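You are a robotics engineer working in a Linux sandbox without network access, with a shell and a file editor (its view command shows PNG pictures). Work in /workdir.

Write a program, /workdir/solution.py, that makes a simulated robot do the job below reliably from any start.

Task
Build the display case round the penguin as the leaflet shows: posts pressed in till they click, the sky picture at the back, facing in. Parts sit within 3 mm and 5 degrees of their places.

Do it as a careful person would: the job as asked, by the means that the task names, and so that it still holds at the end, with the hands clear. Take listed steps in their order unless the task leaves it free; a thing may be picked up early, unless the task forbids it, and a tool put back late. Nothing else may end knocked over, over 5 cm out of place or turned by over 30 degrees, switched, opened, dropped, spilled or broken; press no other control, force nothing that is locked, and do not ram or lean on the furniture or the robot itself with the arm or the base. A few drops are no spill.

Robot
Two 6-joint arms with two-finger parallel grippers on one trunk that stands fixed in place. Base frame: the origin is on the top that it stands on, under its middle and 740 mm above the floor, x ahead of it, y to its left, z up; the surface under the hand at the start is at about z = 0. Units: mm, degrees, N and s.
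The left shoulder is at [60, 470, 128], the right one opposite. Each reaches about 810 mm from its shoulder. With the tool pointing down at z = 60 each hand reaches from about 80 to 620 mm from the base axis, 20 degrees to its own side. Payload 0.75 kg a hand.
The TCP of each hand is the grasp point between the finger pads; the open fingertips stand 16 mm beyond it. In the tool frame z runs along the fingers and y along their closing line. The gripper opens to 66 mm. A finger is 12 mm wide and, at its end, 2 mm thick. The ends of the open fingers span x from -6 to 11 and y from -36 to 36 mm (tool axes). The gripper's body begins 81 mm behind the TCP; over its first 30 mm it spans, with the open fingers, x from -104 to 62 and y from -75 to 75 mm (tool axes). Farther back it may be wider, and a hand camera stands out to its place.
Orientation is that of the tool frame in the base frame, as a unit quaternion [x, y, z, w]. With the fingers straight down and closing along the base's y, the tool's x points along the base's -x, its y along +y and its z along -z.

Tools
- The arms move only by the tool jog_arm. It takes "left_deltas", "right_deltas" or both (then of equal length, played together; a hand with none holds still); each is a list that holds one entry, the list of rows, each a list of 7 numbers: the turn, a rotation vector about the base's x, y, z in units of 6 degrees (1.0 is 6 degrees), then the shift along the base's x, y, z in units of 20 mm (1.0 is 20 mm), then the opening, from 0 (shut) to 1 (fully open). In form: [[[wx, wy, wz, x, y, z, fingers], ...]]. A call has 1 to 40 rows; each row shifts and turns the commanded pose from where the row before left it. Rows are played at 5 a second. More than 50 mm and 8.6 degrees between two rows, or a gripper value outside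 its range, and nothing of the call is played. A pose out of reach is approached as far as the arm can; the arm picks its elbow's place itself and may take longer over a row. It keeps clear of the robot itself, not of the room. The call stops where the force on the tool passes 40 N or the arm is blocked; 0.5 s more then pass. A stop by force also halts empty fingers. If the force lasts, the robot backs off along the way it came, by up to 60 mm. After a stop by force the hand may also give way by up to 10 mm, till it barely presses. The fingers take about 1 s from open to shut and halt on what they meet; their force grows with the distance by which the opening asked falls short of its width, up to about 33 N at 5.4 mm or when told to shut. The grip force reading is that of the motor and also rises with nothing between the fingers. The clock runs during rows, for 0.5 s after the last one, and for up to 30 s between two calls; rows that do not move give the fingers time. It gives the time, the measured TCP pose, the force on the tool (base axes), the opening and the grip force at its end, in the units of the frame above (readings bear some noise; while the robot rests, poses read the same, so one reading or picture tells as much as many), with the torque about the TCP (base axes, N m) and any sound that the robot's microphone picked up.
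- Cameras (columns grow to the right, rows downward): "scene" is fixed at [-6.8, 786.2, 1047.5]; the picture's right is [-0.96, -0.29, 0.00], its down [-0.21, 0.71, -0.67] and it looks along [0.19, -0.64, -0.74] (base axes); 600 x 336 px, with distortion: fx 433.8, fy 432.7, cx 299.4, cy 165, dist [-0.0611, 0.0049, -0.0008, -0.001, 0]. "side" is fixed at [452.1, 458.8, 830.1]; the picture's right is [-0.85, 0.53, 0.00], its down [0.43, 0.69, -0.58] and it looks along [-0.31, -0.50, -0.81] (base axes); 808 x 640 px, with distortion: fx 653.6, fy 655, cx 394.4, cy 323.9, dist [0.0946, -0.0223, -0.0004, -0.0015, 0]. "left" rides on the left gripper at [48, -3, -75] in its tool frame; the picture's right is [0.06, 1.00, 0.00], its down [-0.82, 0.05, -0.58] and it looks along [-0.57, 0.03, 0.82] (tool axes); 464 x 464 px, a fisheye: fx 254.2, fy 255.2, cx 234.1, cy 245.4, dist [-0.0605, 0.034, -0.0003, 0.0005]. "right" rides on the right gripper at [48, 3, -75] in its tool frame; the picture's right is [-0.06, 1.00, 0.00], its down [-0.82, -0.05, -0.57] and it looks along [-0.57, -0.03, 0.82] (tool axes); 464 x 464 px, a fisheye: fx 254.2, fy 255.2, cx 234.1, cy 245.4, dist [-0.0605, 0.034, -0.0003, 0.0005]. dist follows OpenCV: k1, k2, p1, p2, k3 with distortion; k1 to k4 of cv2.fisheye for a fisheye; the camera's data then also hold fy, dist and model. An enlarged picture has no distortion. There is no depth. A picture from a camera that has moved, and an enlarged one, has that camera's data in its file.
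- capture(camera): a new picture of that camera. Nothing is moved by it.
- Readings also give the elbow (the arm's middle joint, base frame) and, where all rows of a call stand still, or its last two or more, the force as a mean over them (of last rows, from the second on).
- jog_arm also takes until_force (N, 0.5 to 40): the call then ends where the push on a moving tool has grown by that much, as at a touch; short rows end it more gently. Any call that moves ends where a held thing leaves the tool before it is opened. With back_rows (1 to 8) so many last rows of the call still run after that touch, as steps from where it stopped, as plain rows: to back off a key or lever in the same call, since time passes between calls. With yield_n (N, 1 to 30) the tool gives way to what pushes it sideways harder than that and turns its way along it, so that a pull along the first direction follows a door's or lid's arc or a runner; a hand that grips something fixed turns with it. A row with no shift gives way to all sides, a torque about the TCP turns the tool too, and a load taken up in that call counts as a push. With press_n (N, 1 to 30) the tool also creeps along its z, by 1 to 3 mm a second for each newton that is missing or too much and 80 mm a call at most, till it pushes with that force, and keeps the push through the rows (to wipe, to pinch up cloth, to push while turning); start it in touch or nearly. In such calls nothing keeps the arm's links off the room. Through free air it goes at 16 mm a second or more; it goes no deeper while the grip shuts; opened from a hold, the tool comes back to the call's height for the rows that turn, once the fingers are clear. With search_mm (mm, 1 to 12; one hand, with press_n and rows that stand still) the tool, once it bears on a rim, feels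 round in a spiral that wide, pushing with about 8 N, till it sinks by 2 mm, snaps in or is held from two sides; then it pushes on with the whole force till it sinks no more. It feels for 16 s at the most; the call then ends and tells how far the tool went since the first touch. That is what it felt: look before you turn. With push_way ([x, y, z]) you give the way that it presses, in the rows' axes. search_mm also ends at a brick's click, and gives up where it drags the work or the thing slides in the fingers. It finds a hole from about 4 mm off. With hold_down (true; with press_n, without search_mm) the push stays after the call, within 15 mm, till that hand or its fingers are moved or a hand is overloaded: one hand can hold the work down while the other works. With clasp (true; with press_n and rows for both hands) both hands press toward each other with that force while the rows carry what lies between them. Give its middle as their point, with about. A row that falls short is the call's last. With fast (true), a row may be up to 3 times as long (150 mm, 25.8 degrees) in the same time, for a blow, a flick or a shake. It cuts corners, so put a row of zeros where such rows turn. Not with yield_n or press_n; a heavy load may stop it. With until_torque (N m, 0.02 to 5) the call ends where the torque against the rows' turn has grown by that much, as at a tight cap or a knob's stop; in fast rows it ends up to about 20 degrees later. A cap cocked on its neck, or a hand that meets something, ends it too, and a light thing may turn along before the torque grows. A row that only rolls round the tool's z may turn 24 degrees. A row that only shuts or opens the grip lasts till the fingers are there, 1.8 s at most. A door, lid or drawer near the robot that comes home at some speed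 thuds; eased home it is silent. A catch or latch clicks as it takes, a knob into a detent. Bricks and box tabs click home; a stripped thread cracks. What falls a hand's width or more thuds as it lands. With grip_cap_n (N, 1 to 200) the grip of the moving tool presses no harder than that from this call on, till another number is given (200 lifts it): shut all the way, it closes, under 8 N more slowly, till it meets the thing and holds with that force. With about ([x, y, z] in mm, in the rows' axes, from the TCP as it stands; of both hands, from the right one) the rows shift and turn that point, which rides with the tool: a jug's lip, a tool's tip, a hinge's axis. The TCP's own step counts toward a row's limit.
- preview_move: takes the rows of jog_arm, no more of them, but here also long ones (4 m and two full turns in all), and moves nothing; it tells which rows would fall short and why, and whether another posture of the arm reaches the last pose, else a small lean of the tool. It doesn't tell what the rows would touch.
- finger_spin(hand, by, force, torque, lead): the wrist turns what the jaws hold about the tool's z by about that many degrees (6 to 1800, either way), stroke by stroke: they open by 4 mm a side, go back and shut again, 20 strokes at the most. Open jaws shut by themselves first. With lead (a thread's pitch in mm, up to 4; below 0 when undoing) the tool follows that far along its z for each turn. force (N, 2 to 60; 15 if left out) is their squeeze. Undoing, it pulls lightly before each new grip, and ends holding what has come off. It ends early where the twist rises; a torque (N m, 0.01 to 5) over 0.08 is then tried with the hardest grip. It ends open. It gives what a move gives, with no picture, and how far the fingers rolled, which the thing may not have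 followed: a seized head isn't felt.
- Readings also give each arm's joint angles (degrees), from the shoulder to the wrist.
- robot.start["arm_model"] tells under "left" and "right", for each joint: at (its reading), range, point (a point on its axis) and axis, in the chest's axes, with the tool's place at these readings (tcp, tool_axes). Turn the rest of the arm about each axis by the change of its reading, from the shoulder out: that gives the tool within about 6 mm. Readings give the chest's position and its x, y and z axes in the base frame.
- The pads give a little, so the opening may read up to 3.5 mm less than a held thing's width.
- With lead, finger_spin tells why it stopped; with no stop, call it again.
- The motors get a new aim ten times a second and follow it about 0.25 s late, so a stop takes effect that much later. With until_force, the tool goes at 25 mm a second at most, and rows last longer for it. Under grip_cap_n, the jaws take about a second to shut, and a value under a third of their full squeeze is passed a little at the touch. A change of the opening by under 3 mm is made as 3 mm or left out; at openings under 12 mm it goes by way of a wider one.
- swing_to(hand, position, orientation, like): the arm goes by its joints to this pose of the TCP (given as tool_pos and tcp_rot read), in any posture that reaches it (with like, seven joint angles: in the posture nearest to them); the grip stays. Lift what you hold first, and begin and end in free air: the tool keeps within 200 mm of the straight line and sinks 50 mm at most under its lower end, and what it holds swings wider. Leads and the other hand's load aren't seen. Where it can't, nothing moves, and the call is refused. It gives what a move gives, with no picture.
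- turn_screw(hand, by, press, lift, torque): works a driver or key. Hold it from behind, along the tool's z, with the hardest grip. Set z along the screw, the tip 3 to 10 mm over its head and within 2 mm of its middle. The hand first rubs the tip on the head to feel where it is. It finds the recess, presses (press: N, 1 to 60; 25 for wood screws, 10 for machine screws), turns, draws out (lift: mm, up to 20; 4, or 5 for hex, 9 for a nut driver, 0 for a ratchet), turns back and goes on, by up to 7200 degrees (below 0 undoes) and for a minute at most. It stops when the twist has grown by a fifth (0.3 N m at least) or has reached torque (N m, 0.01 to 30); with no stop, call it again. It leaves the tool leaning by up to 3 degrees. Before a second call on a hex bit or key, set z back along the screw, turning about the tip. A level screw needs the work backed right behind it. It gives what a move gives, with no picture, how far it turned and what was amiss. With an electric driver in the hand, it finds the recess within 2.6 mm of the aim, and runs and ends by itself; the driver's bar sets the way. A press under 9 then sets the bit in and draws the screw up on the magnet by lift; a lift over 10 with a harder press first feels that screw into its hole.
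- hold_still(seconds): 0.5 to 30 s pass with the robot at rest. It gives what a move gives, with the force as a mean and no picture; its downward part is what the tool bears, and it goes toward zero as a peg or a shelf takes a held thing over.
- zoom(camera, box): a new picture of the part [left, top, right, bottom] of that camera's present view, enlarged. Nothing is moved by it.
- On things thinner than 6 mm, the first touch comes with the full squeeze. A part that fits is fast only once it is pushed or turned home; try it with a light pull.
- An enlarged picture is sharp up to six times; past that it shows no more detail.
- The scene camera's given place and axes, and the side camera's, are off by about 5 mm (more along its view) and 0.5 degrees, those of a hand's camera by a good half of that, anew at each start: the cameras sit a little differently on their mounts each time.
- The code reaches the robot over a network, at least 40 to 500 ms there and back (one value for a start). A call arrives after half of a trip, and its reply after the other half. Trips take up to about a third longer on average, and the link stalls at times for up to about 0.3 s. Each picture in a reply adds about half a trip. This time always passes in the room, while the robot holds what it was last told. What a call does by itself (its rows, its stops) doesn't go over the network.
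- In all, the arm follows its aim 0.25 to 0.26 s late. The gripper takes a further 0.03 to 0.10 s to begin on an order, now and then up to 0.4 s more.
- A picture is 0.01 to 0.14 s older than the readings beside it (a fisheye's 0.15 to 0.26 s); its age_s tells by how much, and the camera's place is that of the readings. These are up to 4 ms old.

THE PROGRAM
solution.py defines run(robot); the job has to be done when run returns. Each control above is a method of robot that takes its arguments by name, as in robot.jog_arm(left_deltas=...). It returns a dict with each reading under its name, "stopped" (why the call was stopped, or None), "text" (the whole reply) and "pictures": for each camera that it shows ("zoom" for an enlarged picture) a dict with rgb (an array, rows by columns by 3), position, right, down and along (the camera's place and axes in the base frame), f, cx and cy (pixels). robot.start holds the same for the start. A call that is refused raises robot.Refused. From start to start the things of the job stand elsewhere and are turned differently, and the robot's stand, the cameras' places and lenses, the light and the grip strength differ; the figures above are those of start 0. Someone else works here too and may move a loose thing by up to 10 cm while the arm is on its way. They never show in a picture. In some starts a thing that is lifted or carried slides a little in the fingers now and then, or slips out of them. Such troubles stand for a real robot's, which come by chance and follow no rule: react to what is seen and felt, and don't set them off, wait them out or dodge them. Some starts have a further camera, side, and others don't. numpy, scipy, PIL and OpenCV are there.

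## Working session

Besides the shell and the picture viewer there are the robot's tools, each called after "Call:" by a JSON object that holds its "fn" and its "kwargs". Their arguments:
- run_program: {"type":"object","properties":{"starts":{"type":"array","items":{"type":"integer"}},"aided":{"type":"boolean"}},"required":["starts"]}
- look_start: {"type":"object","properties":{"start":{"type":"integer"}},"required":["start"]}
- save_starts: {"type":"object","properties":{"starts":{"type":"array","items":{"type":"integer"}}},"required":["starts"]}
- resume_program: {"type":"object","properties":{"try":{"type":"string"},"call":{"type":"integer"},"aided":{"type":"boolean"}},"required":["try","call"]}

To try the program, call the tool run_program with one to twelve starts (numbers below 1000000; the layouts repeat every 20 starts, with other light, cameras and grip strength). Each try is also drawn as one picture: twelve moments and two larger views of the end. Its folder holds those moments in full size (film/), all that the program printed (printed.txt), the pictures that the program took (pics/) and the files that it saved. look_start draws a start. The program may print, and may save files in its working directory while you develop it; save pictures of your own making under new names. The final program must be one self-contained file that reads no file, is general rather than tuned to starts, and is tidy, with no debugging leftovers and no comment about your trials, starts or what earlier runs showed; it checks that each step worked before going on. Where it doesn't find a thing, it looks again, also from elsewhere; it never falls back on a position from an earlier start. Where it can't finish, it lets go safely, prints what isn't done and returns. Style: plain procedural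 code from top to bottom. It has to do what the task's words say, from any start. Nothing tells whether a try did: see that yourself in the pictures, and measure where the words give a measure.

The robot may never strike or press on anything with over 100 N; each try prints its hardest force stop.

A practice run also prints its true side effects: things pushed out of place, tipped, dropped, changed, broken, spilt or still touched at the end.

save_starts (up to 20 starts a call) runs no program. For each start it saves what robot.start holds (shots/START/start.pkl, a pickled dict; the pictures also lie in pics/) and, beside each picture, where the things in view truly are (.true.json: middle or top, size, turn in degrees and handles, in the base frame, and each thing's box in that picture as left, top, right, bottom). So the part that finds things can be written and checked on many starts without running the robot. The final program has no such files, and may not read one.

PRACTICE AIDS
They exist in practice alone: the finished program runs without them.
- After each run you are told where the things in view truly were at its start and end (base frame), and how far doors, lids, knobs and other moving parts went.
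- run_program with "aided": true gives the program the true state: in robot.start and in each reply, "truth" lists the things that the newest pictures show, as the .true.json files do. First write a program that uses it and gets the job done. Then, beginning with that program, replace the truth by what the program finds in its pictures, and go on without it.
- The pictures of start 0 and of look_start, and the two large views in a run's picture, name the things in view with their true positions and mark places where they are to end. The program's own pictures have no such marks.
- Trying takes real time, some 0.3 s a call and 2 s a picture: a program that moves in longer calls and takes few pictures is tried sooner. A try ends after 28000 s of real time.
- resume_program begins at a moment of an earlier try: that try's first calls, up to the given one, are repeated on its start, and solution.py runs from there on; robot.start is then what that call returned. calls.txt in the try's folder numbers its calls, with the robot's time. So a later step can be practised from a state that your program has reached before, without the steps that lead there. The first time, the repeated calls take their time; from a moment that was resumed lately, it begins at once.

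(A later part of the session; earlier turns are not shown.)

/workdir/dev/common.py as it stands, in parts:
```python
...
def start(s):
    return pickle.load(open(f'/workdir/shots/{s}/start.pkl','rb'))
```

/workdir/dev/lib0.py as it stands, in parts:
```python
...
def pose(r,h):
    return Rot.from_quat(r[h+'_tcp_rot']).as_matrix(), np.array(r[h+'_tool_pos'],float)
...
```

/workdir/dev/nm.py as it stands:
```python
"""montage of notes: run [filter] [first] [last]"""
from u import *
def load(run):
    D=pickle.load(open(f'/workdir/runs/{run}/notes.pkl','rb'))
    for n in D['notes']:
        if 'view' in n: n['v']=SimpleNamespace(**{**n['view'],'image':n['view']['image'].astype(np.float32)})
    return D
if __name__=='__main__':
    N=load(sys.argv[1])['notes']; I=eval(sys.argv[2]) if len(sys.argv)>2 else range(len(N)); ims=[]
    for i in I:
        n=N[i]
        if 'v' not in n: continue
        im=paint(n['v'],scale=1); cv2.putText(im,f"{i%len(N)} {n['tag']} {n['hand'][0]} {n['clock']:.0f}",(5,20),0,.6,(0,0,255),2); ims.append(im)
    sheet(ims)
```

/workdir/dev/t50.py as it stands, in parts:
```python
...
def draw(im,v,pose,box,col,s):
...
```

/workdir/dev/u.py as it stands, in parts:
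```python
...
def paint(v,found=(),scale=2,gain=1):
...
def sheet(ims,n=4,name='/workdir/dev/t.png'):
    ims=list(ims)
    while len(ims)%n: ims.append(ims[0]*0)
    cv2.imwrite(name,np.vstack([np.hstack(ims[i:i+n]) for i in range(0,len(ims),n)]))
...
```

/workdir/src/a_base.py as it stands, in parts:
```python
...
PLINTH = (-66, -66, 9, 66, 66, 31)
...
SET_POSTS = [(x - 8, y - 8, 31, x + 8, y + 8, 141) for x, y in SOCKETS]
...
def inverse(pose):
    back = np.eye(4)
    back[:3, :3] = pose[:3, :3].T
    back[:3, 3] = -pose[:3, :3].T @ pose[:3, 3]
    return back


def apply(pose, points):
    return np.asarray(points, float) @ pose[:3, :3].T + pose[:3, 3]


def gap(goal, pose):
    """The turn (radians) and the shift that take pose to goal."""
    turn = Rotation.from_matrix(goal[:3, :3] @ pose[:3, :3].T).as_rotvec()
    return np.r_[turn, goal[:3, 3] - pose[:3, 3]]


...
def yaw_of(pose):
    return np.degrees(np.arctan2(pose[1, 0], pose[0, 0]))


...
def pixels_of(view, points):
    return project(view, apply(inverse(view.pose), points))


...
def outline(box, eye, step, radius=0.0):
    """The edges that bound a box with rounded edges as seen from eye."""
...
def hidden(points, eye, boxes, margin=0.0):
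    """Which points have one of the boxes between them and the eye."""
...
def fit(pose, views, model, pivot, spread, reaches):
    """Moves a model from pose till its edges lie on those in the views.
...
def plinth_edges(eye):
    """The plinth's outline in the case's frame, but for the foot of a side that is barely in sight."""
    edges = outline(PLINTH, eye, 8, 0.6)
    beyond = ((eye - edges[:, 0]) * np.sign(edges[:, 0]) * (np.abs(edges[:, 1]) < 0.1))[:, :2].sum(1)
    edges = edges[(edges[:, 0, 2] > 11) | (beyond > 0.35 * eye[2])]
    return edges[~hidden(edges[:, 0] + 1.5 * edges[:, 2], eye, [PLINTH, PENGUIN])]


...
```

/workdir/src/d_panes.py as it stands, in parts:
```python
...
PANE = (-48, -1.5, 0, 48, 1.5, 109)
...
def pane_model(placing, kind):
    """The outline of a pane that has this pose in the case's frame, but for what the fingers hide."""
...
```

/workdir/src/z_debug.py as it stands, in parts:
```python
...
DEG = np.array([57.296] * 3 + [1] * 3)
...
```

```bash
cd /workdir/dev; ./sv 028_start217 294 344 g | cut -c1-100; cat > t63.py <<'E'
from t50 import *
ims=[]
for run,i in eval(sys.argv[1]):
    N=load(run)['notes']; n=N[i]; assert n['tag']=='pane',n['tag']
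    for k in (i-4,i-3,i-2,i-1):
        v=N[k]['v']; im=paint(v,scale=1); draw(im,v,n['result']['pose'],PANE,(255,0,255),1)
        for b in SET_POSTS: draw(im,v,n['case'],b,(0,255,255),1)
        ims.append(im)
sheet(ims)
E
python3 t63.py "[('028_start217',77),('028_start215',92),('028_start215',97)]"
```

```text
 295 325 n71 posts [ 0. 0. -1.05 1.36 -0.06 0. ] e 142 0.72
 295 325 n71 pane [ 0.02 -0.25 -0.15 -0.3 0.08 2.81] [np.int64(116), np.int64(115)] 0.97
 296 327 n72 r 0.2 -0.3 0.2 | -0.4 2.5 25.6 F -0.4 -0.3 -2.1 4.7
 297 328 n72 r -0.0 -0.4 0.4 | 0.4 1.8 20.7 F 4.8 6.0 2.1 2.8
 298 329 n72 r -0.3 -0.1 0.4 | 0.5 0.4 14.4 F 7.5 7.4 2.0 0
 299 330 n72 r -0.1 -0.2 0.0 | 1.6 0.1 12.2 F 6.6 7.2 2.3 0.8
 300 331 n72 r -0.1 -0.3 -0.2 | 1.4 -0.8 9.0 F 6.6 7.1 2.7 0.6
 301 332 n72 r -0.1 -0.2 -0.4 | 1.5 -1.0 7.2 F 6.0 7.6 2.0 1.9
 302 333 n72 r -0.3 -0.3 -0.3 | 1.5 -1.7 5.4 F 5.5 7.0 2.5 3.0
 303 334 n72 r 0.2 -0.1 0.3 | -0.7 0.5 4.4 F 6.8 6.0 1.4 4.5
 304 335 n72 r 0.2 -0.1 0.1 | -0.4 0.3 2.0 F 5.5 5.4 3.0 4.0
 305 336 n72 r 0.3 -0.2 0.1 | -0.2 0.5 1.6 F 5.4 5.9 1.3 4.9
 306 337 n72 r 0.2 -0.1 0.1 | -0.6 0.0 -0.9 F 4.6 4.9 1.3 3.6
 310 337 n76 posts [ 0. -0. -0.46 1.37 -0.7 -0. ] e 111 0.58
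 310 337 n76 pane [-0.04 0.03 -0.01 -0.36 0.02 0.01] [np.int64(128), np.int64(128)] 0.96
 311 339 n77 r 0.3 -0.3 0.5 | -1.7 1.0 10.9 F 6.3 7.1 2.1 0
 312 340 n77 r 0.2 -0.3 0.3 | -1.8 0.4 8.9 F 3.9 5.6 0.5 0
 313 341 n77 r 0.0 -0.4 0.6 | -1.3 -0.5 8.2 F -1.8 -1.1 -2.4 1.0
 314 342 n77 r 0.0 -0.3 0.3 | -0.9 -0.9 8.2 F 0.6 1.0 0.4 2.6
 315 343 n77 r 0.2 -0.3 0.2 | 0.0 -0.4 8.3 F 1.7 2.5 2.4 4.2
 316 344 n77 r 0.4 -0.4 0.1 | 0.6 0.0 8.5 F 2.6 1.8 2.1 6.0
 317 345 n77 r 0.4 -0.4 -0.0 | 0.9 0.2 6.6 F 2.6 2.1 3.0 5.7
 318 346 n77 r 0.4 -0.4 -0.0 | 0.8 0.1 5.6 F 2.7 2.9 2.7 6.3
 319 347 n77 r 0.6 -0.3 -0.1 | 1.0 0.9 4.1 F 4.5 3.7 7.2 6.5
 319 347 n77 peck
 322 350 n77 r 0.5 -0.3 0.1 | 0.0 0.6 4.5 F 0.3 0.8 -0.2 2.1
 323 351 n77 r 0.5 -0.3 0.1 | 0.0 0.6 4.5 F 1.6 0.2 -0.2 3.7
 324 352 n77 r 0.2 -0.4 0.1 | -0.2 -0.4 4.2 F -1.7 -3.3 -2.9 5.0
 325 353 n77 r 0.4 -0.4 -0.0 | 0.2 0.2 4.6 F 1.1 1.4 1.6 7.0
 326 354 n77 r 0.5 -0.3 -0.3 | 0.9 0.3 3.6 F -1.8 -0.8 0.5 7.6
 327 355 n77 r 0.6 -0.3 -0.1 | 0.7 0.5 3.7 F 3.5 3.4 4.3 9.3
 328 356 n77 r 0.8 -0.2 -0.5 | 1.3 0.4 3.6 F -0.1 0.2 4.7 10.8
 329 357 n77 r 0.8 -0.2 -0.3 | 1.2 0.5 3.5 F 4.5 3.4 7.0 12.3
 329 357 n77 peck
 332 360 n77 r 0.4 -0.0 -0.3 | -1.6 -0.8 5.7 F -3.1 -4.6 -3.5 3.4
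 333 361 n77 r 0.5 -0.1 -0.2 | -1.5 -0.7 5.9 F -3.7 -3.0 -1.7 5.2
 334 362 n77 r 0.5 -0.2 -0.1 | -0.9 -0.3 6.1 F -2.3 -2.8 -0.6 7.1
 335 363 n77 r 0.9 -0.5 -0.2 | 0.4 0.8 7.0 F 0.5 0.3 1.6 9.6
 336 364 n77 r 0.3 -0.1 -0.1 | -0.7 -0.2 3.8 F -3.8 -5.0 -1.9 7.9
 337 365 n77 r 0.3 -0.1 -0.1 | -0.6 -0.1 3.8 F -4.7 -5.5 -1.5 9.5
 338 366 n77 r 0.4 -0.1 -0.1 | -0.5 0.3 3.9 F -2.1 -2.6 1.0 11.2
 339 367 n77 r 0.5 -0.3 -0.3 | 0.9 0.9 3.9 F -1.6 -1.8 1.8 12.8
 340 368 n77 r 0.5 -0.3 -0.3 | 1.0 1.0 3.9 F -2.0 -3.0 3.1 14.4
 341 369 n77 r 0.5 -0.5 -0.3 | 1.4 1.2 3.8 F 0.4 0.1 5.4 16.0
 342 370 n77 r 0.6 -0.5 -0.5 | 2.3 1.9 3.6 F 0.2 -2.3 6.1 17.3
 342 370 n77 peck
 344 372 n77 NOT IN
```

View /workdir/dev/t.png

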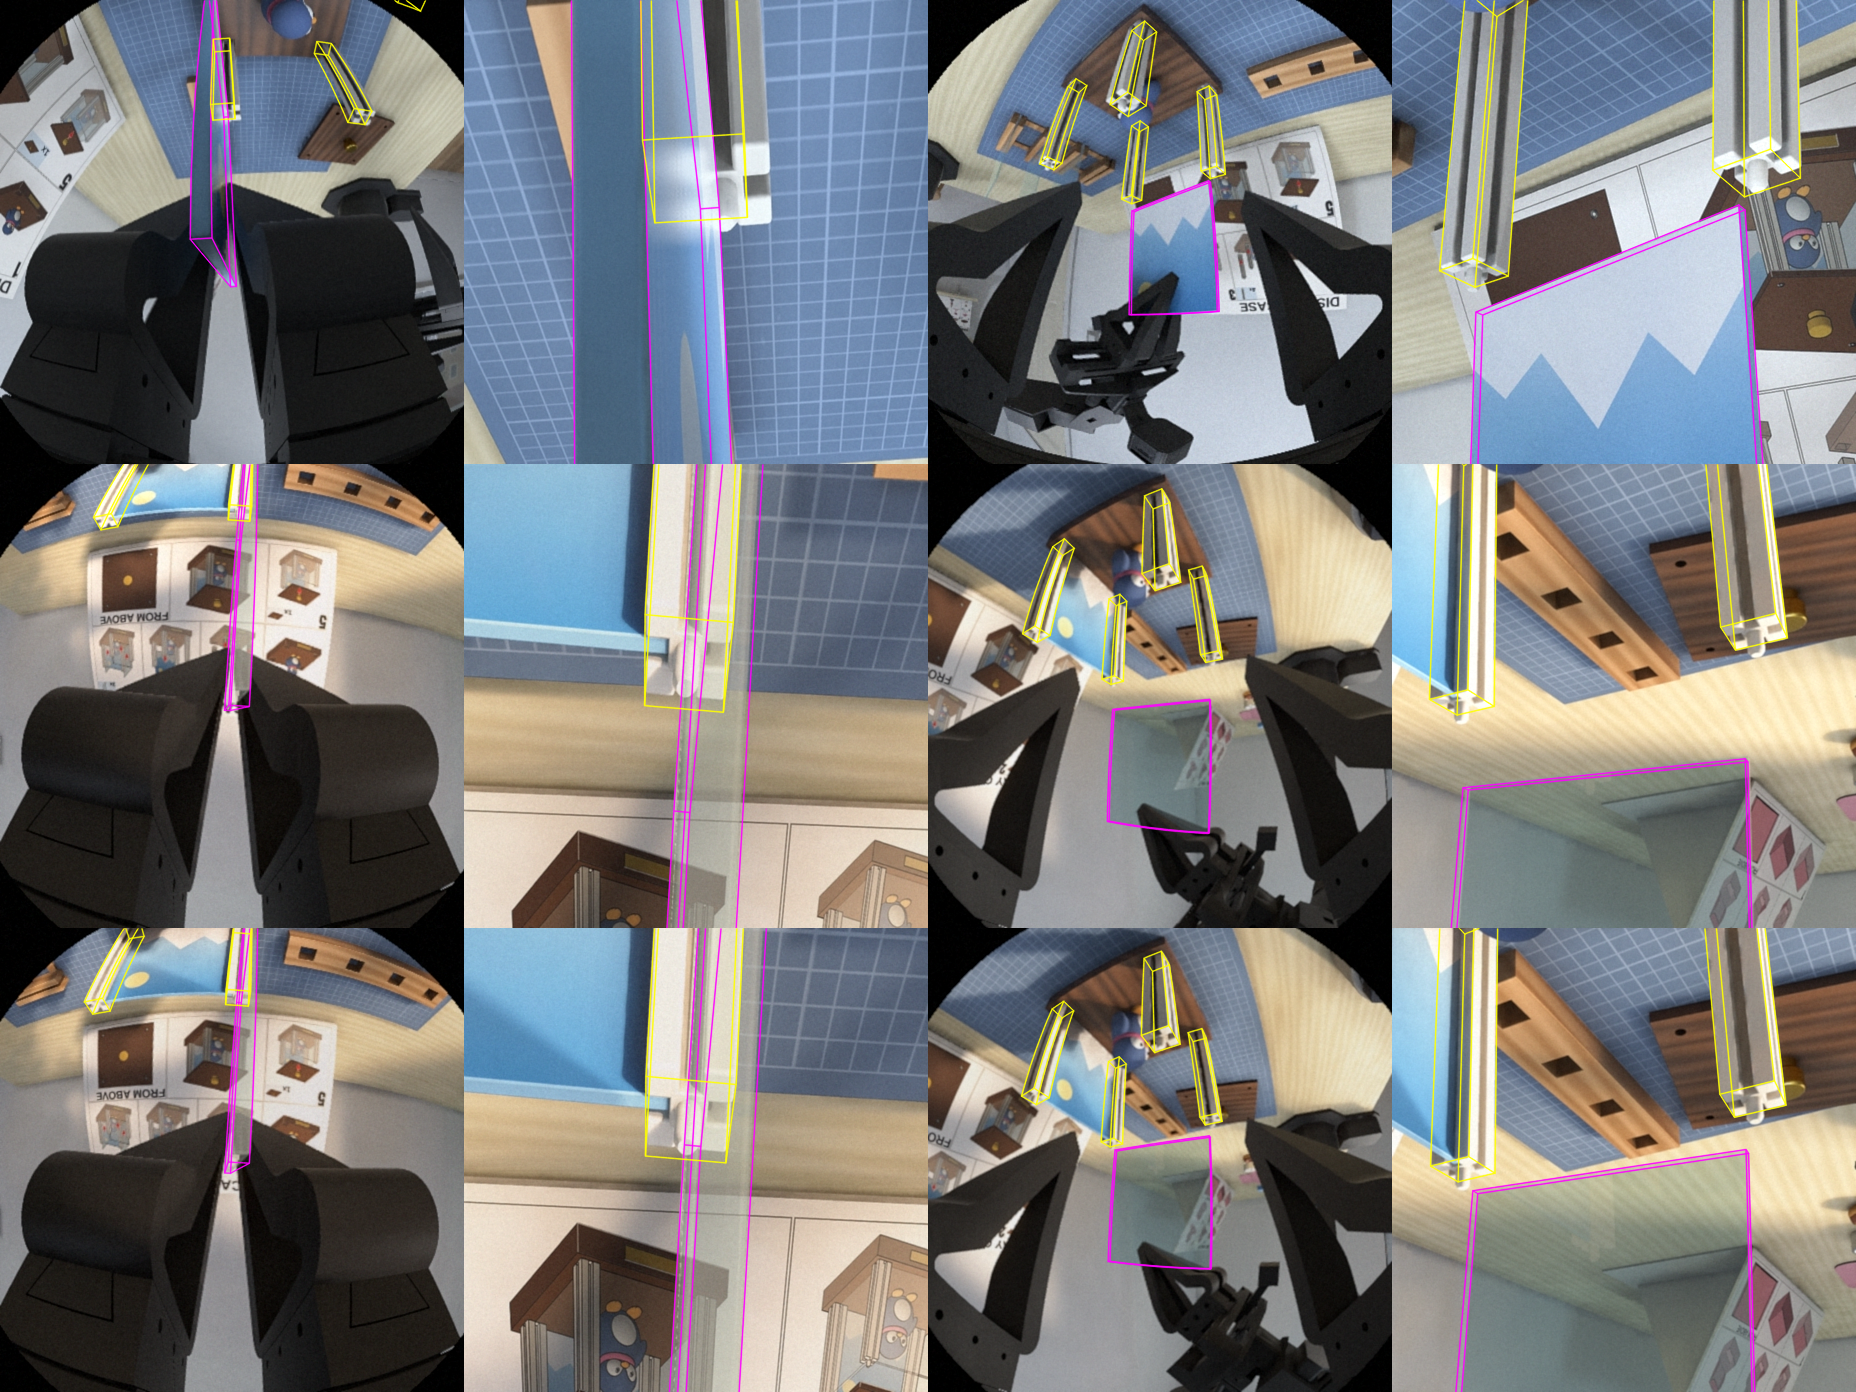

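```bash
cd /workdir/dev; ./sv 028_start217 255 296 | grep -E "case|posts|PANE" | cut -c1-100; cat > t64.py <<'E'
from t50 import *
import glob
for run in sorted(glob.glob('/workdir/runs/02[78]*')):
    run=run.split('/')[-1]; N=load(run)['notes']
    P=[i for i,n in enumerate(N) if n['tag']=='pane' and n['hand']=='left']
    if not P: continue
    s=''
    for i in [P[0]-7,P[0]-6,P[0]-5]+[p-4 for p in P[:3]]:
        n=N[i]; r=n['result']; v=n['v']; d=gap(v.pose,r['pose']@v.pose)*DEG
        s+=f" | {r['lines']} {r['edges']} {np.linalg.norm(d[:3]):.1f}d {d[3]:.1f} {d[4]:.1f} {d[5]:.1f}"
    print(run[-3:],f"{np.degrees(np.arccos(-N[P[0]-4]['v'].pose[2,2])):.0f}",s)
N=load('028_start205')['notes']
E
python3 t64.py; python3 - <<'E'
import pickle,glob
import numpy as np
for f in sorted(glob.glob('/workdir/shots/*/start.pkl'),key=lambda f:int(f.split('/')[-2]))[:20]:
    s=pickle.load(open(f,'rb')); print(f.split('/')[-2],s['left_joint angles'][1:6:2],s['left_joint angles'][4],s['right_joint angles'][1:6:2],s['right_joint angles'][4],np.round(s['right_tool_pos']),end='\n' if int(f.split('/')[-2])%2 else ' || ')
m=s['arm_model']['left']; print(np.round(m['point']),m['range'])
E
```

```text
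 266 294 n64 case [ 0. -0. 0.58 0.14 -0.25 -0. ] e 36 0.58
 266 294 n64 case [ 0. -0. 0.08 -8.12 -9.7 0. ] e 32 0.52
 266 294 n64 case [ -0. -0. -3.7 7.25 -11.27 0. ] e 30 0.49
 266 294 n64 PANE back right [ 0. 0. 92.8]
 295 325 n71 posts [ 0. 0. -1.05 1.36 -0.06 0. ] e 142 0.72
100 85  | 193 137 0.4d 0.4 3.5 -4.0 | 191 112 0.2d -0.7 -0.1 -0.2 | 117 116 4.6d 1.3 -3.8 4.7 | 265 192 0.1d 0.8 0.6 1.0 | 300 163 0.1d 0.4 -1.0 0.3 | 296 159 0.2d 0.7 -0.6 0.1
101 76  | 264 193 0.3d 1.2 4.3 -6.4 | 220 156 0.1d -0.6 0.2 -0.3 | 459 197 2.8d -1.2 -3.4 4.1 | 476 223 0.1d 1.4 -0.1 1.2 | 546 191 0.1d 0.2 0.0 -0.4 | 533 185 0.2d 0.1 -0.6 0.2
108 70  | 300 187 0.7d -3.1 2.2 -2.5 | 239 151 0.1d -0.2 -0.4 0.2 | 551 222 1.6d -1.0 -2.8 1.1 | 459 236 0.3d 2.1 -0.3 0.6 | 482 225 0.1d -0.2 0.2 0.5 | 492 191 0.1d 0.3 -0.1 -0.3
109 85  | 181 143 0.4d 2.2 3.7 -2.8 | 189 119 0.1d -0.6 -0.8 -0.0 | 122 142 2.8d -3.0 -3.5 1.7 | 179 182 0.2d 0.9 0.6 0.8 | 269 191 0.2d 1.3 -0.0 1.1 | 279 166 0.2d 0.8 -0.7 -0.1
202 85  | 216 142 0.5d -1.0 2.0 -3.7 | 212 128 0.1d -0.4 -0.8 0.3 | 149 140 3.1d -1.6 -3.6 1.9 | 279 193 0.3d 0.9 0.2 1.4 | 293 165 0.1d 0.1 0.2 -0.2 | 284 160 0.1d 0.5 -0.4 0.2
204 85  | 147 132 0.6d -2.1 -0.0 -1.2 | 169 108 0.2d -0.8 -0.5 0.2 | 124 131 2.8d -0.6 -2.7 0.6 | 176 190 0.2d 0.9 -0.0 1.0 | 227 161 0.1d 1.3 0.1 0.6 | 223 155 0.0d 0.3 -0.5 0.4
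206 85  | 206 134 0.4d 0.7 0.8 -2.3 | 202 126 0.2d -0.4 -0.2 0.3 | 135 147 2.5d -3.0 -2.8 0.5 | 263 190 0.2d 0.7 0.6 1.1 | 312 168 0.4d 1.7 -0.6 0.6 | 291 162 0.1d 0.5 -0.2 0.1
210 79  | 224 151 0.7d 0.1 -0.4 4.3 | 202 130 0.2d -0.0 -0.6 1.6 | 336 193 1.5d -2.0 -1.1 -3.6 | 365 216 0.2d 1.0 -0.0 0.7 | 425 186 0.2d 0.6 -0.0 0.3 | 389 169 0.3d 0.4 0.0 0.4
213 85  | 209 144 0.3d 0.8 1.4 -3.4 | 194 126 0.2d -0.3 -0.1 -0.3 | 130 138 3.5d -1.8 -3.6 3.1 | 241 196 0.3d 1.8 1.0 1.2 | 277 168 0.1d -0.0 -1.0 0.2 | 268 166 0.1d 0.6 -0.5 -0.0
214 76  | 249 162 0.4d -0.9 0.8 -0.6 | 228 136 0.3d 0.3 -0.3 0.7 | 431 207 1.5d -2.6 -1.9 -0.7 | 470 221 0.2d 0.7 -0.2 0.6 | 506 194 0.1d 0.4 0.0 0.1 | 485 186 0.1d 0.9 0.2 0.4
215 85  | 140 80 0.5d 1.4 1.0 -1.1 | 140 67 0.2d -0.3 -0.5 0.4 | 146 140 2.0d -1.7 -2.2 1.2 | 199 174 0.1d -0.3 0.3 0.0 | 230 156 0.1d 1.0 0.1 -0.3 | 214 183 0.3d -1.5 -0.2 -0.6
216 85  | 142 100 0.7d -2.6 -1.8 3.8 | 170 82 0.2d -0.3 -0.1 0.7 | 153 134 1.7d -2.0 -0.9 -4.1 | 229 182 0.2d 0.1 0.2 0.8 | 253 158 0.2d 1.3 -0.2 0.5 | 254 156 0.2d 1.2 0.3 0.6
0 [12.1, 73.6, 95.3] 0.0 [23.4, 56.8, 100.6] 0.0 [339. -96. 231.] || 1 [-5.9, 88.8, 98.0] 0.0 [32.4, 41.9, 106.6] 0.1 [347. -65. 230.]
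2 [10.5, 69.8, 100.5] 0.1 [20.8, 60.8, 99.2] 0.1 [ 336. -107.  231.] || 3 [5.0, 73.2, 102.5] -0.1 [25.5, 53.5, 101.9] 0.0 [342. -88. 231.]
4 [7.2, 80.3, 93.5] 0.0 [26.3, 52.2, 102.5] 0.1 [342. -86. 231.] || 5 [2.0, 77.0, 101.8] 0.1 [28.7, 48.1, 104.1] 0.1 [344. -77. 231.]
6 [8.5, 72.3, 100.1] 0.0 [27.6, 50.1, 103.4] 0.0 [344. -81. 231.] || 7 [20.0, 62.1, 98.9] 0.1 [8.5, 78.5, 93.9] 0.0 [ 314. -161.  232.]
8 [6.2, 81.5, 93.3] 0.0 [32.4, 42.0, 106.7] 0.1 [287. -29. 231.] || 9 [15.5, 60.3, 105.1] 0.0 [24.4, 45.8, 110.7] 0.0 [280. -69. 279.]
10 [-1.9, 91.3, 91.3] 0.0 [27.3, 50.5, 103.2] 0.1 [343. -82. 231.] || 11 [0.6, 76.9, 103.3] 0.0 [28.9, 48.0, 104.2] 0.1 [344. -76. 231.]
12 [15.5, 64.3, 101.2] 0.1 [16.6, 58.9, 105.4] 0.2 [272. -96. 274.] || 13 [6.3, 81.3, 93.2] 0.0 [19.1, 63.5, 98.5] 0.0 [ 334. -114.  231.]
14 [2.6, 77.6, 100.7] 0.1 [37.0, 33.9, 110.2] 0.1 [349. -52. 230.] || 15 [7.4, 80.0, 93.6] -0.1 [27.5, 50.1, 103.3] 0.1 [343. -81. 231.]
16 [6.5, 81.1, 93.3] 0.0 [21.8, 59.4, 99.9] 0.0 [ 338. -104.  231.] || 17 [3.6, 78.7, 98.7] 0.0 [19.0, 57.2, 104.8] 0.0 [276. -85. 264.]
18 [8.3, 78.8, 93.9] 0.0 [17.2, 58.4, 105.3] 0.1 [273. -93. 272.] || 19 [2.4, 86.2, 92.1] -0.1 [34.5, 38.3, 108.2] 0.0 [348. -59. 230.]
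[[ 60. 470. -48.]
 [ 60. 470.   0.]
 [ 60. 470.   0.]
 [115. 424. 297.]
 [270. 297. 302.]
 [347. 233. 305.]
 [346. 234. 200.]] [[-175.0, 175.0], [-104.0, 70.0], [0.0, 0.0], [2.0, 178.0], [-175.0, 175.0], [-105.0, 126.0], [-175.0, 175.0]]
```

```bash
cd /workdir/dev; cat > t65.py <<'E'
from t50 import *
exec(open('/workdir/src/d_panes.py').read().split('def pane_model')[1].split('def see_held_pane')[0].join(['def pane_model','']))
ims=[]
for run,i in eval(sys.argv[1]):
    N=load(run)['notes']; n=N[i]; assert n['tag']=='pane',n['tag']
    pane=n['result']['pose']; views=[N[k]['v'] for k in (i-4,i-3,i-1)]
    r=fit(pane,views,pane_model(inverse(n['case'])@pane,'tinted'),n['pose'][:3,3],(0.7, 1.5, 0.7, 1.5, 0.4, 1.5),(1,.8))
    print(run,i,r.edges,r.edge_share,[(len(o[2]),int((abs(o[2])<2.5*np.hypot(.45,.15*o[3])).sum())) for _,o,_ in r.found], apply(inverse(pane),views[0].pose[:3,3]), (inverse(n['pose'])@pane)[:3].round(3).tolist()[1])
    for v in views:
        im=paint(v,r.found,scale=2)
        ims.append(im[:620,150:770] if v is not views[2] else im[300:920,100:720])
sheet(ims,3)
E
python3 t65.py "[('028_start215',92),('028_start215',117),('028_start213',92)]"
```

```text
028_start215 92 81 0.7105263157894737 [(44, 26), (23, 19), (47, 36)] [-85.08  -2.31 110.06] [-0.006, 1.0, -0.006, 0.572]
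028_start215 117 80 0.8602150537634409 [(23, 15), (12, 5), (58, 58)] [-85.16   1.01 109.21] [0.051, 0.999, 0.018, -0.393]
028_start213 92 106 0.8548387096774194 [(49, 40), (26, 17), (49, 49)] [-92.66  -5.4  109.44] [0.001, 1.0, 0.003, 0.093]
```

View /workdir/dev/t.png

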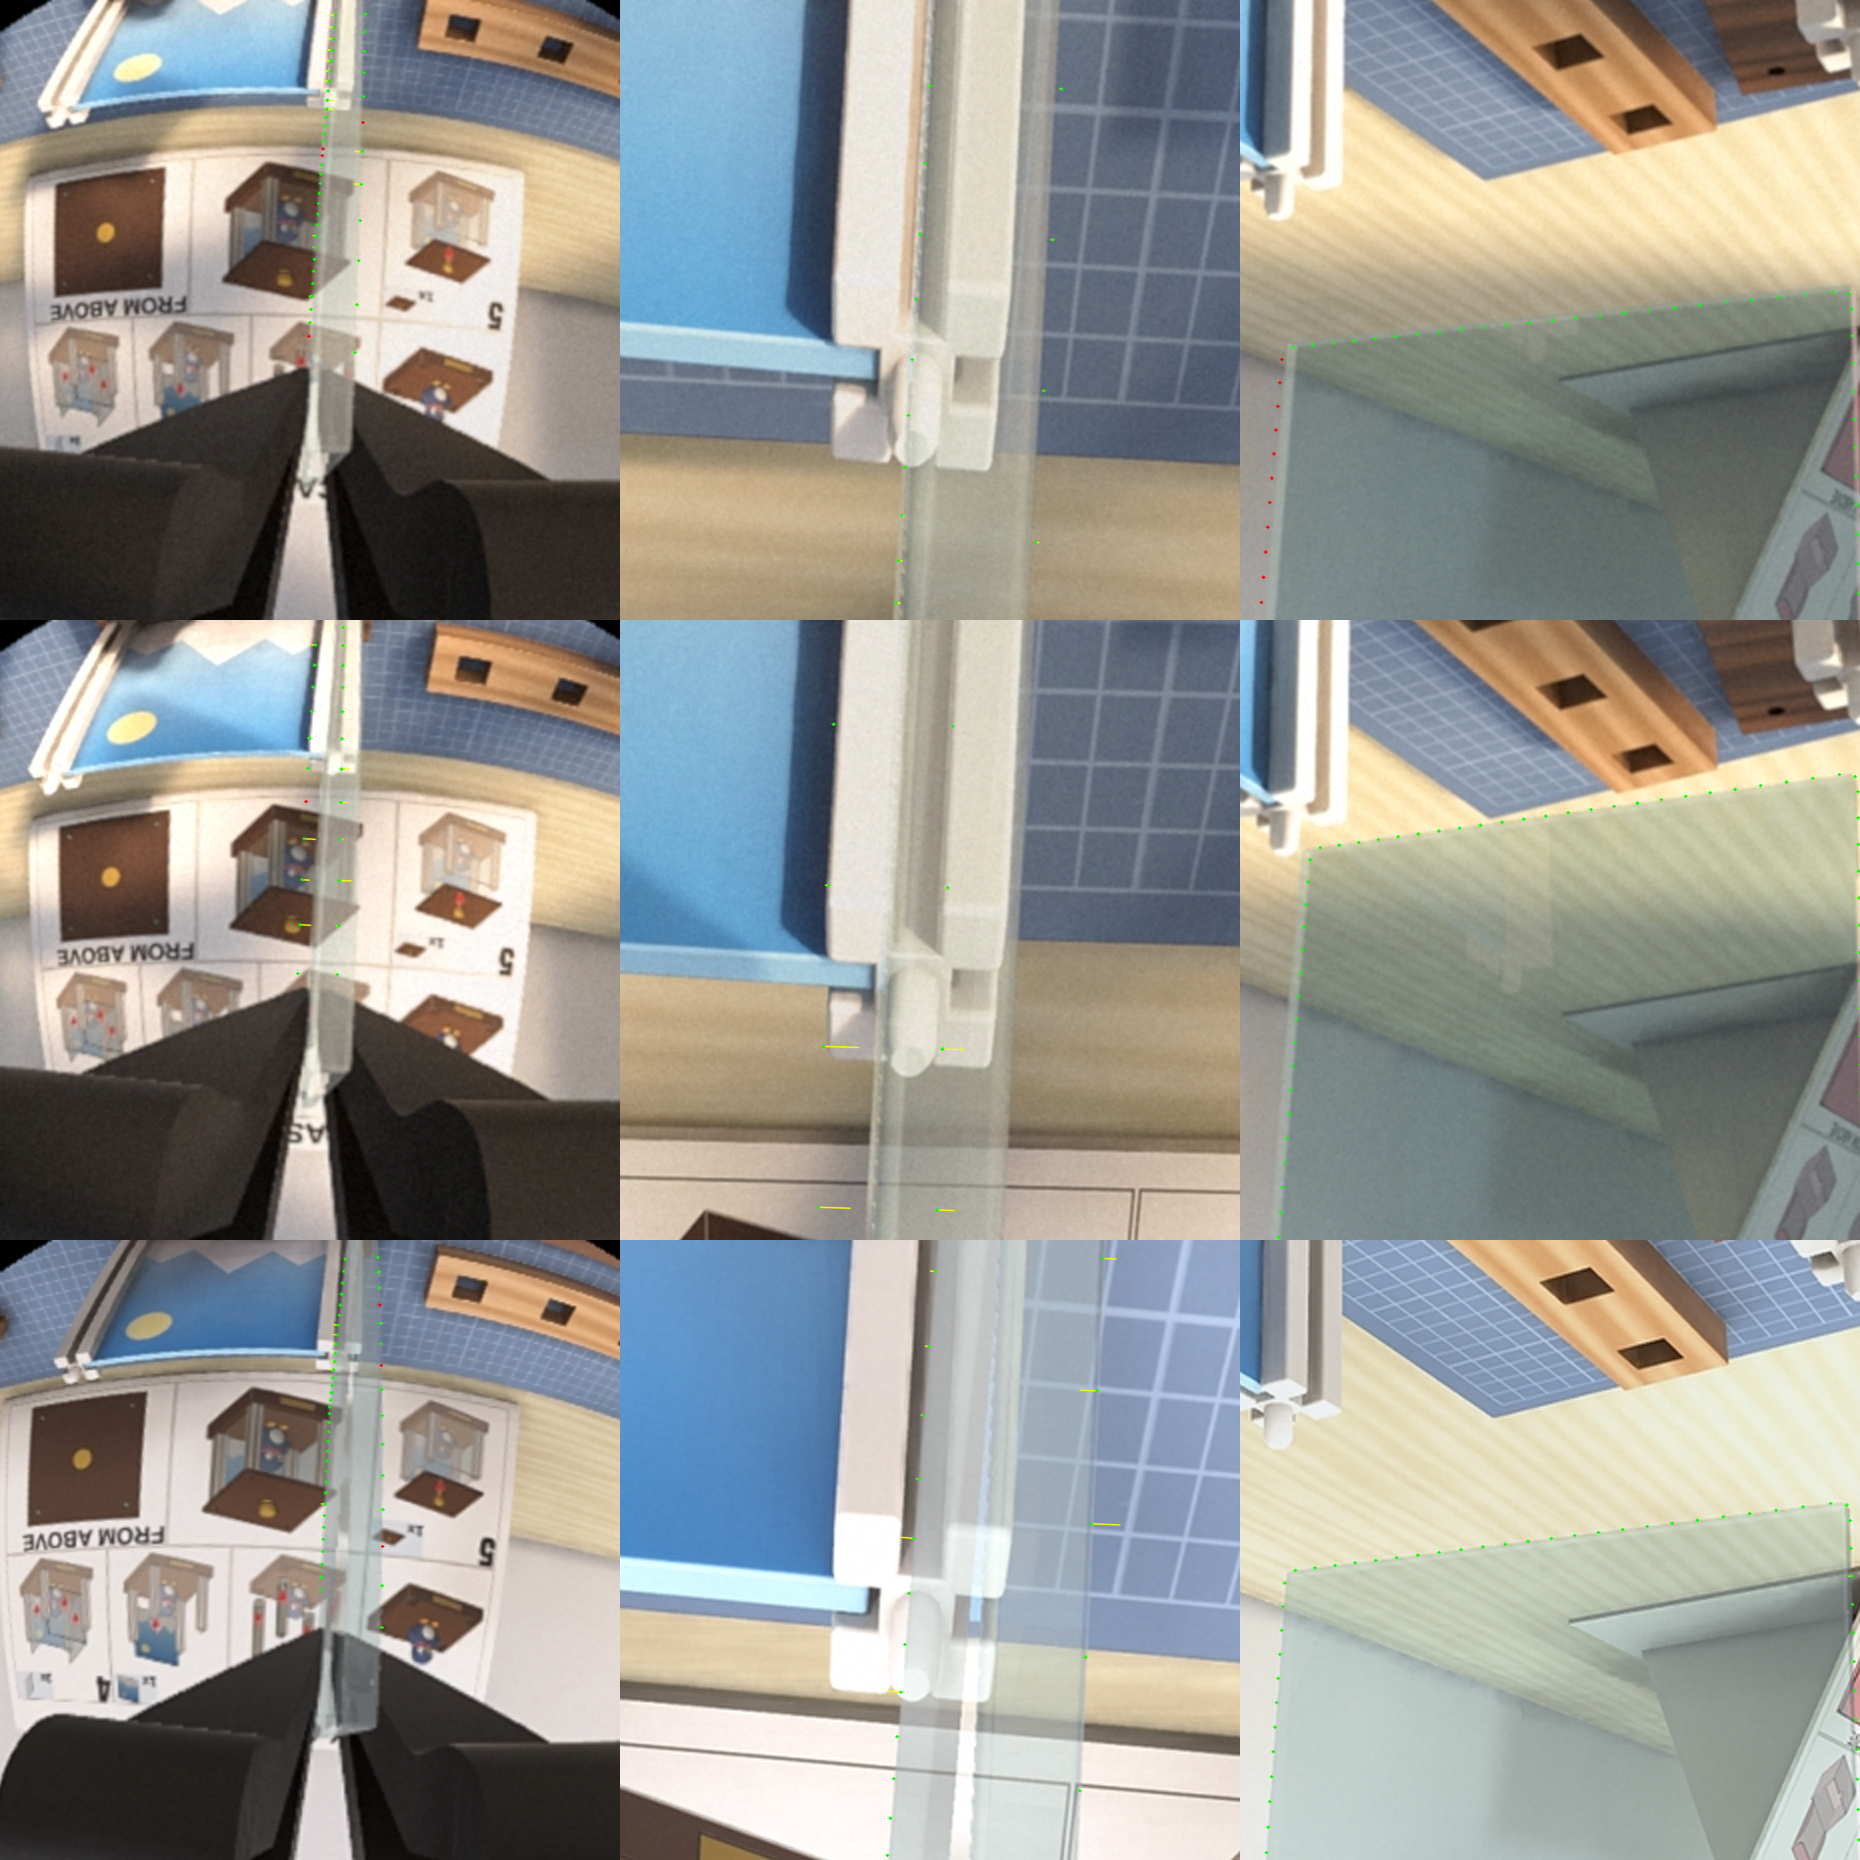

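```bash
cd /workdir/dev; cat > t66.py <<'E'
from t50 import *
import glob
A={'left':[],'right':[]}
for run in sorted(glob.glob('/workdir/runs/02[78]*')):
    run=run.split('/')[-1]
    if run[-3:] in('215','217'): continue
    N=load(run)['notes']; P=[n for n in N if n['tag']=='pane']
    for n in P[::3]+P[1::3]:
        A[n['hand']].append((inverse(n['result']['pose'])@n['pose'])[1,[0,2,3]]*[57.3,57.3,1])
for h,a in A.items(): a=np.array(a); print(h,len(a),a.mean(0),a.std(0),abs(a).max(0))
def fit_plinth(guess, *views):
    return fit(guess, views, lambda eye, reach: [("walnut", plinth_edges(eye))], guess[:3, 3],
                 (0.01, 0.01, 5, 5, 5, 0.01), (14, 10, 6, 4, 2.5, 1.5)[2 * (len(views) - 1):])
ims=[]
for run in ('028_start217','028_start213'):
    N=load(run)['notes']; v=N[64]['v']; r=fit_plinth(N[64]['case'],v); print(N[64]['case'][:2,3],yaw_of(N[64]['case']),r.edges,r.edge_share)
    im=paint(v,r.found,scale=5); c=(pixels_of(v,np.array([0,0,40.]))*5).astype(int); ims.append(im[c[1]-350:c[1]+350,c[0]-350:c[0]+350])
sheet(ims,2)
E
python3 t66.py
```

```text
left 22 [ 0.2  -0.05 -0.34] [0.23 0.24 0.28] [0.96 0.5  0.98]
right 86 [-0.18  0.03  0.09] [0.17 0.15 0.22] [0.7  0.9  0.84]
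[-1.6   1.83] -0.218242257024915 36 0.5806451612903226
[-0.99  0.88] -0.6968586690221584 38 0.6129032258064516
```

View /workdir/dev/t.png

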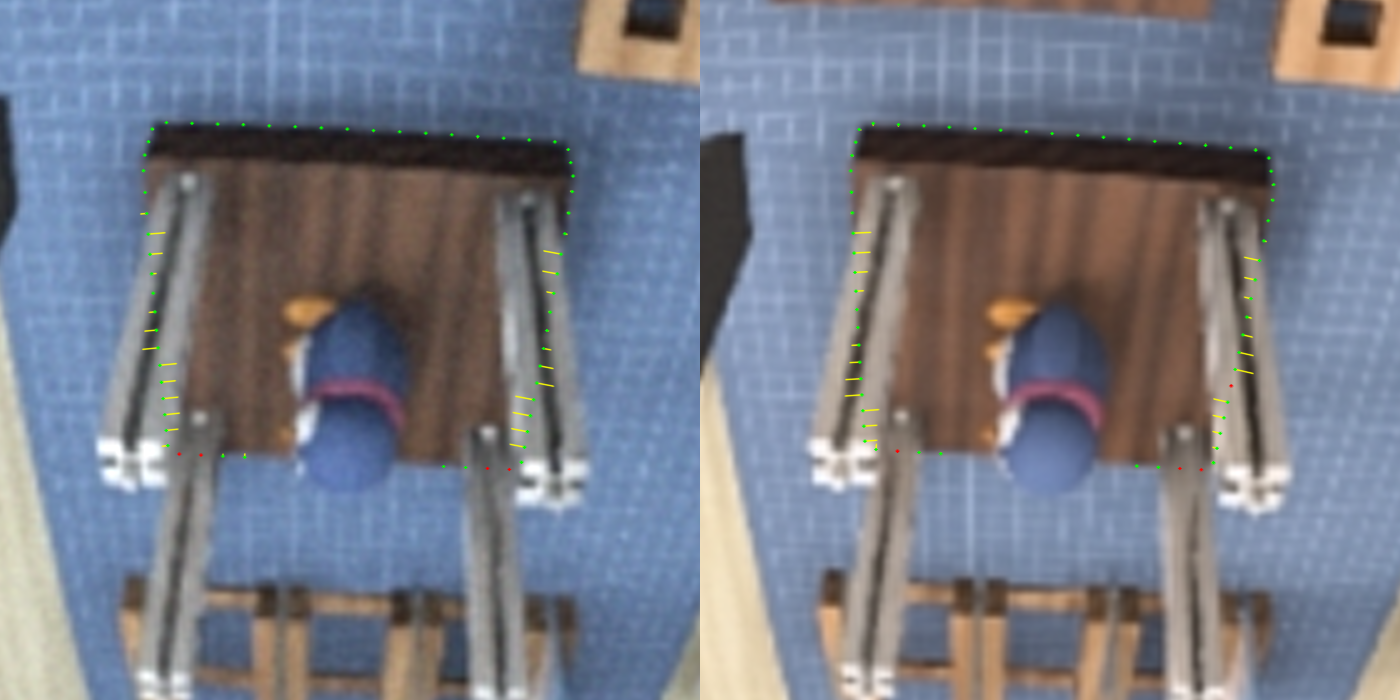

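```bash
cd /workdir/dev; cat > t67.py <<'E'
from t50 import *
def fp(case,views,near,count,reaches=(5,3,2,1.5,1)):
    posts = sorted(SET_POSTS, key=lambda box: np.linalg.norm(np.add(box[:2], 8) - near[:2]))[:count]
    def model(eye, reach):
        edges = np.concatenate([outline(box, eye, 4, 0.5) for box in posts])
        parts = [("any", edges[(edges[:, 0, 2] > 80) & (edges[:, 0, 2] < 139)]), ("walnut", plinth_edges(eye))]
        return [(kind, edges[~hidden(edges[:, 0] + edges[:, 2], eye, [*SET_POSTS])]) for kind, edges in parts]
    return fit(case, views, model, apply(case, near), (0.01, 0.01, 1, 2, 2, 0.01), reaches)
def fit_plinth(guess, *views):
    return fit(guess, views, lambda eye, reach: [("walnut", plinth_edges(eye))], guess[:3, 3],
                 (0.01, 0.01, 5, 5, 5, 0.01), (14, 10, 6, 4, 2.5, 1.5)[2 * (len(views) - 1):])
S=lambda r:f"{r.pose[:2,3]} {yaw_of(r.pose):.1f} {r.edges} {r.edge_share:.2f}"
N=load('028_start217')['notes']; near=np.array([52,0,141]); ims=[]
for i in (72,77,82,87):
    V=[N[k]['v'] for k in range(i-4,i)]; c=N[i]['case']
    print(i,c[:2,3],round(yaw_of(c),1),'| plinth',S(fit_plinth(c,V[2])),'| obs',S(fp(c,V[2:],near,4)),'| own',S(fp(c,V[:2],near,4)))
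for i in (67,68,70):
    v=N[i]['v']; im=paint(v,scale=3)
    for b in SET_POSTS+[PLINTH]: draw(im,v,N[64]['case'],b,(0,255,255),3)
    ims.append(im[:650,400:1020])
sheet(ims,3)
E
python3 t67.py; ./sv 028_start217 280 295 | cut -c1-100; grep -n "" ../runs/028_start217/calls.txt | sed -n 284,294p
```

```text
72 [-0.09  1.52] -0.7 | plinth [-1.85  2.24] 0.2 16 0.76 | obs [-1.99  2.29] 0.1 167 0.89 | own [-1.45  3.29] -2.6 52 0.53
77 [1.28 0.82] -1.1 | plinth [-1.81  2.03] 0.3 16 0.76 | obs [-2.02  2.33] 0.1 168 0.90 | own [1.68 2.77] -1.0 45 0.49
82 [-1.71  2.07] -0.2 | plinth [-1.76  2.07] -0.1 16 0.76 | obs [-1.87  2.14] -0.1 169 0.91 | own [-1.76  2.28] 0.1 56 0.60
87 [-0.42  1.46] -0.7 | plinth [-1.71  1.95] -0.0 15 0.71 | obs [-1.86  2.07] -0.1 169 0.90 | own [-2.73  2.97] -3.6 62 0.66
 285 316 n66 taken r 0.0 -0.1 0.2 | 0.3 0.5 -2.3 F -1.5 -1.6 3.7 w 1.8 33.4
 295 325 n71 posts [ 0. 0. -1.05 1.36 -0.06 0. ] e 142 0.72
 295 325 n71 pane [ 0.02 -0.25 -0.15 -0.3 0.08 2.81] [np.int64(116), np.int64(115)] 0.97
284:284 314.3 s jog_arm
285:285 315.9 s jog_arm
286:286 316.0 s capture
287:287 318.4 s jog_arm
288:288 320.6 s jog_arm
289:289 323.4 s jog_arm
290:290 323.5 s capture
291:291 325.0 s jog_arm
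292:292 325.1 s capture
293:293 325.3 s zoom
294:294 325.5 s capture
```

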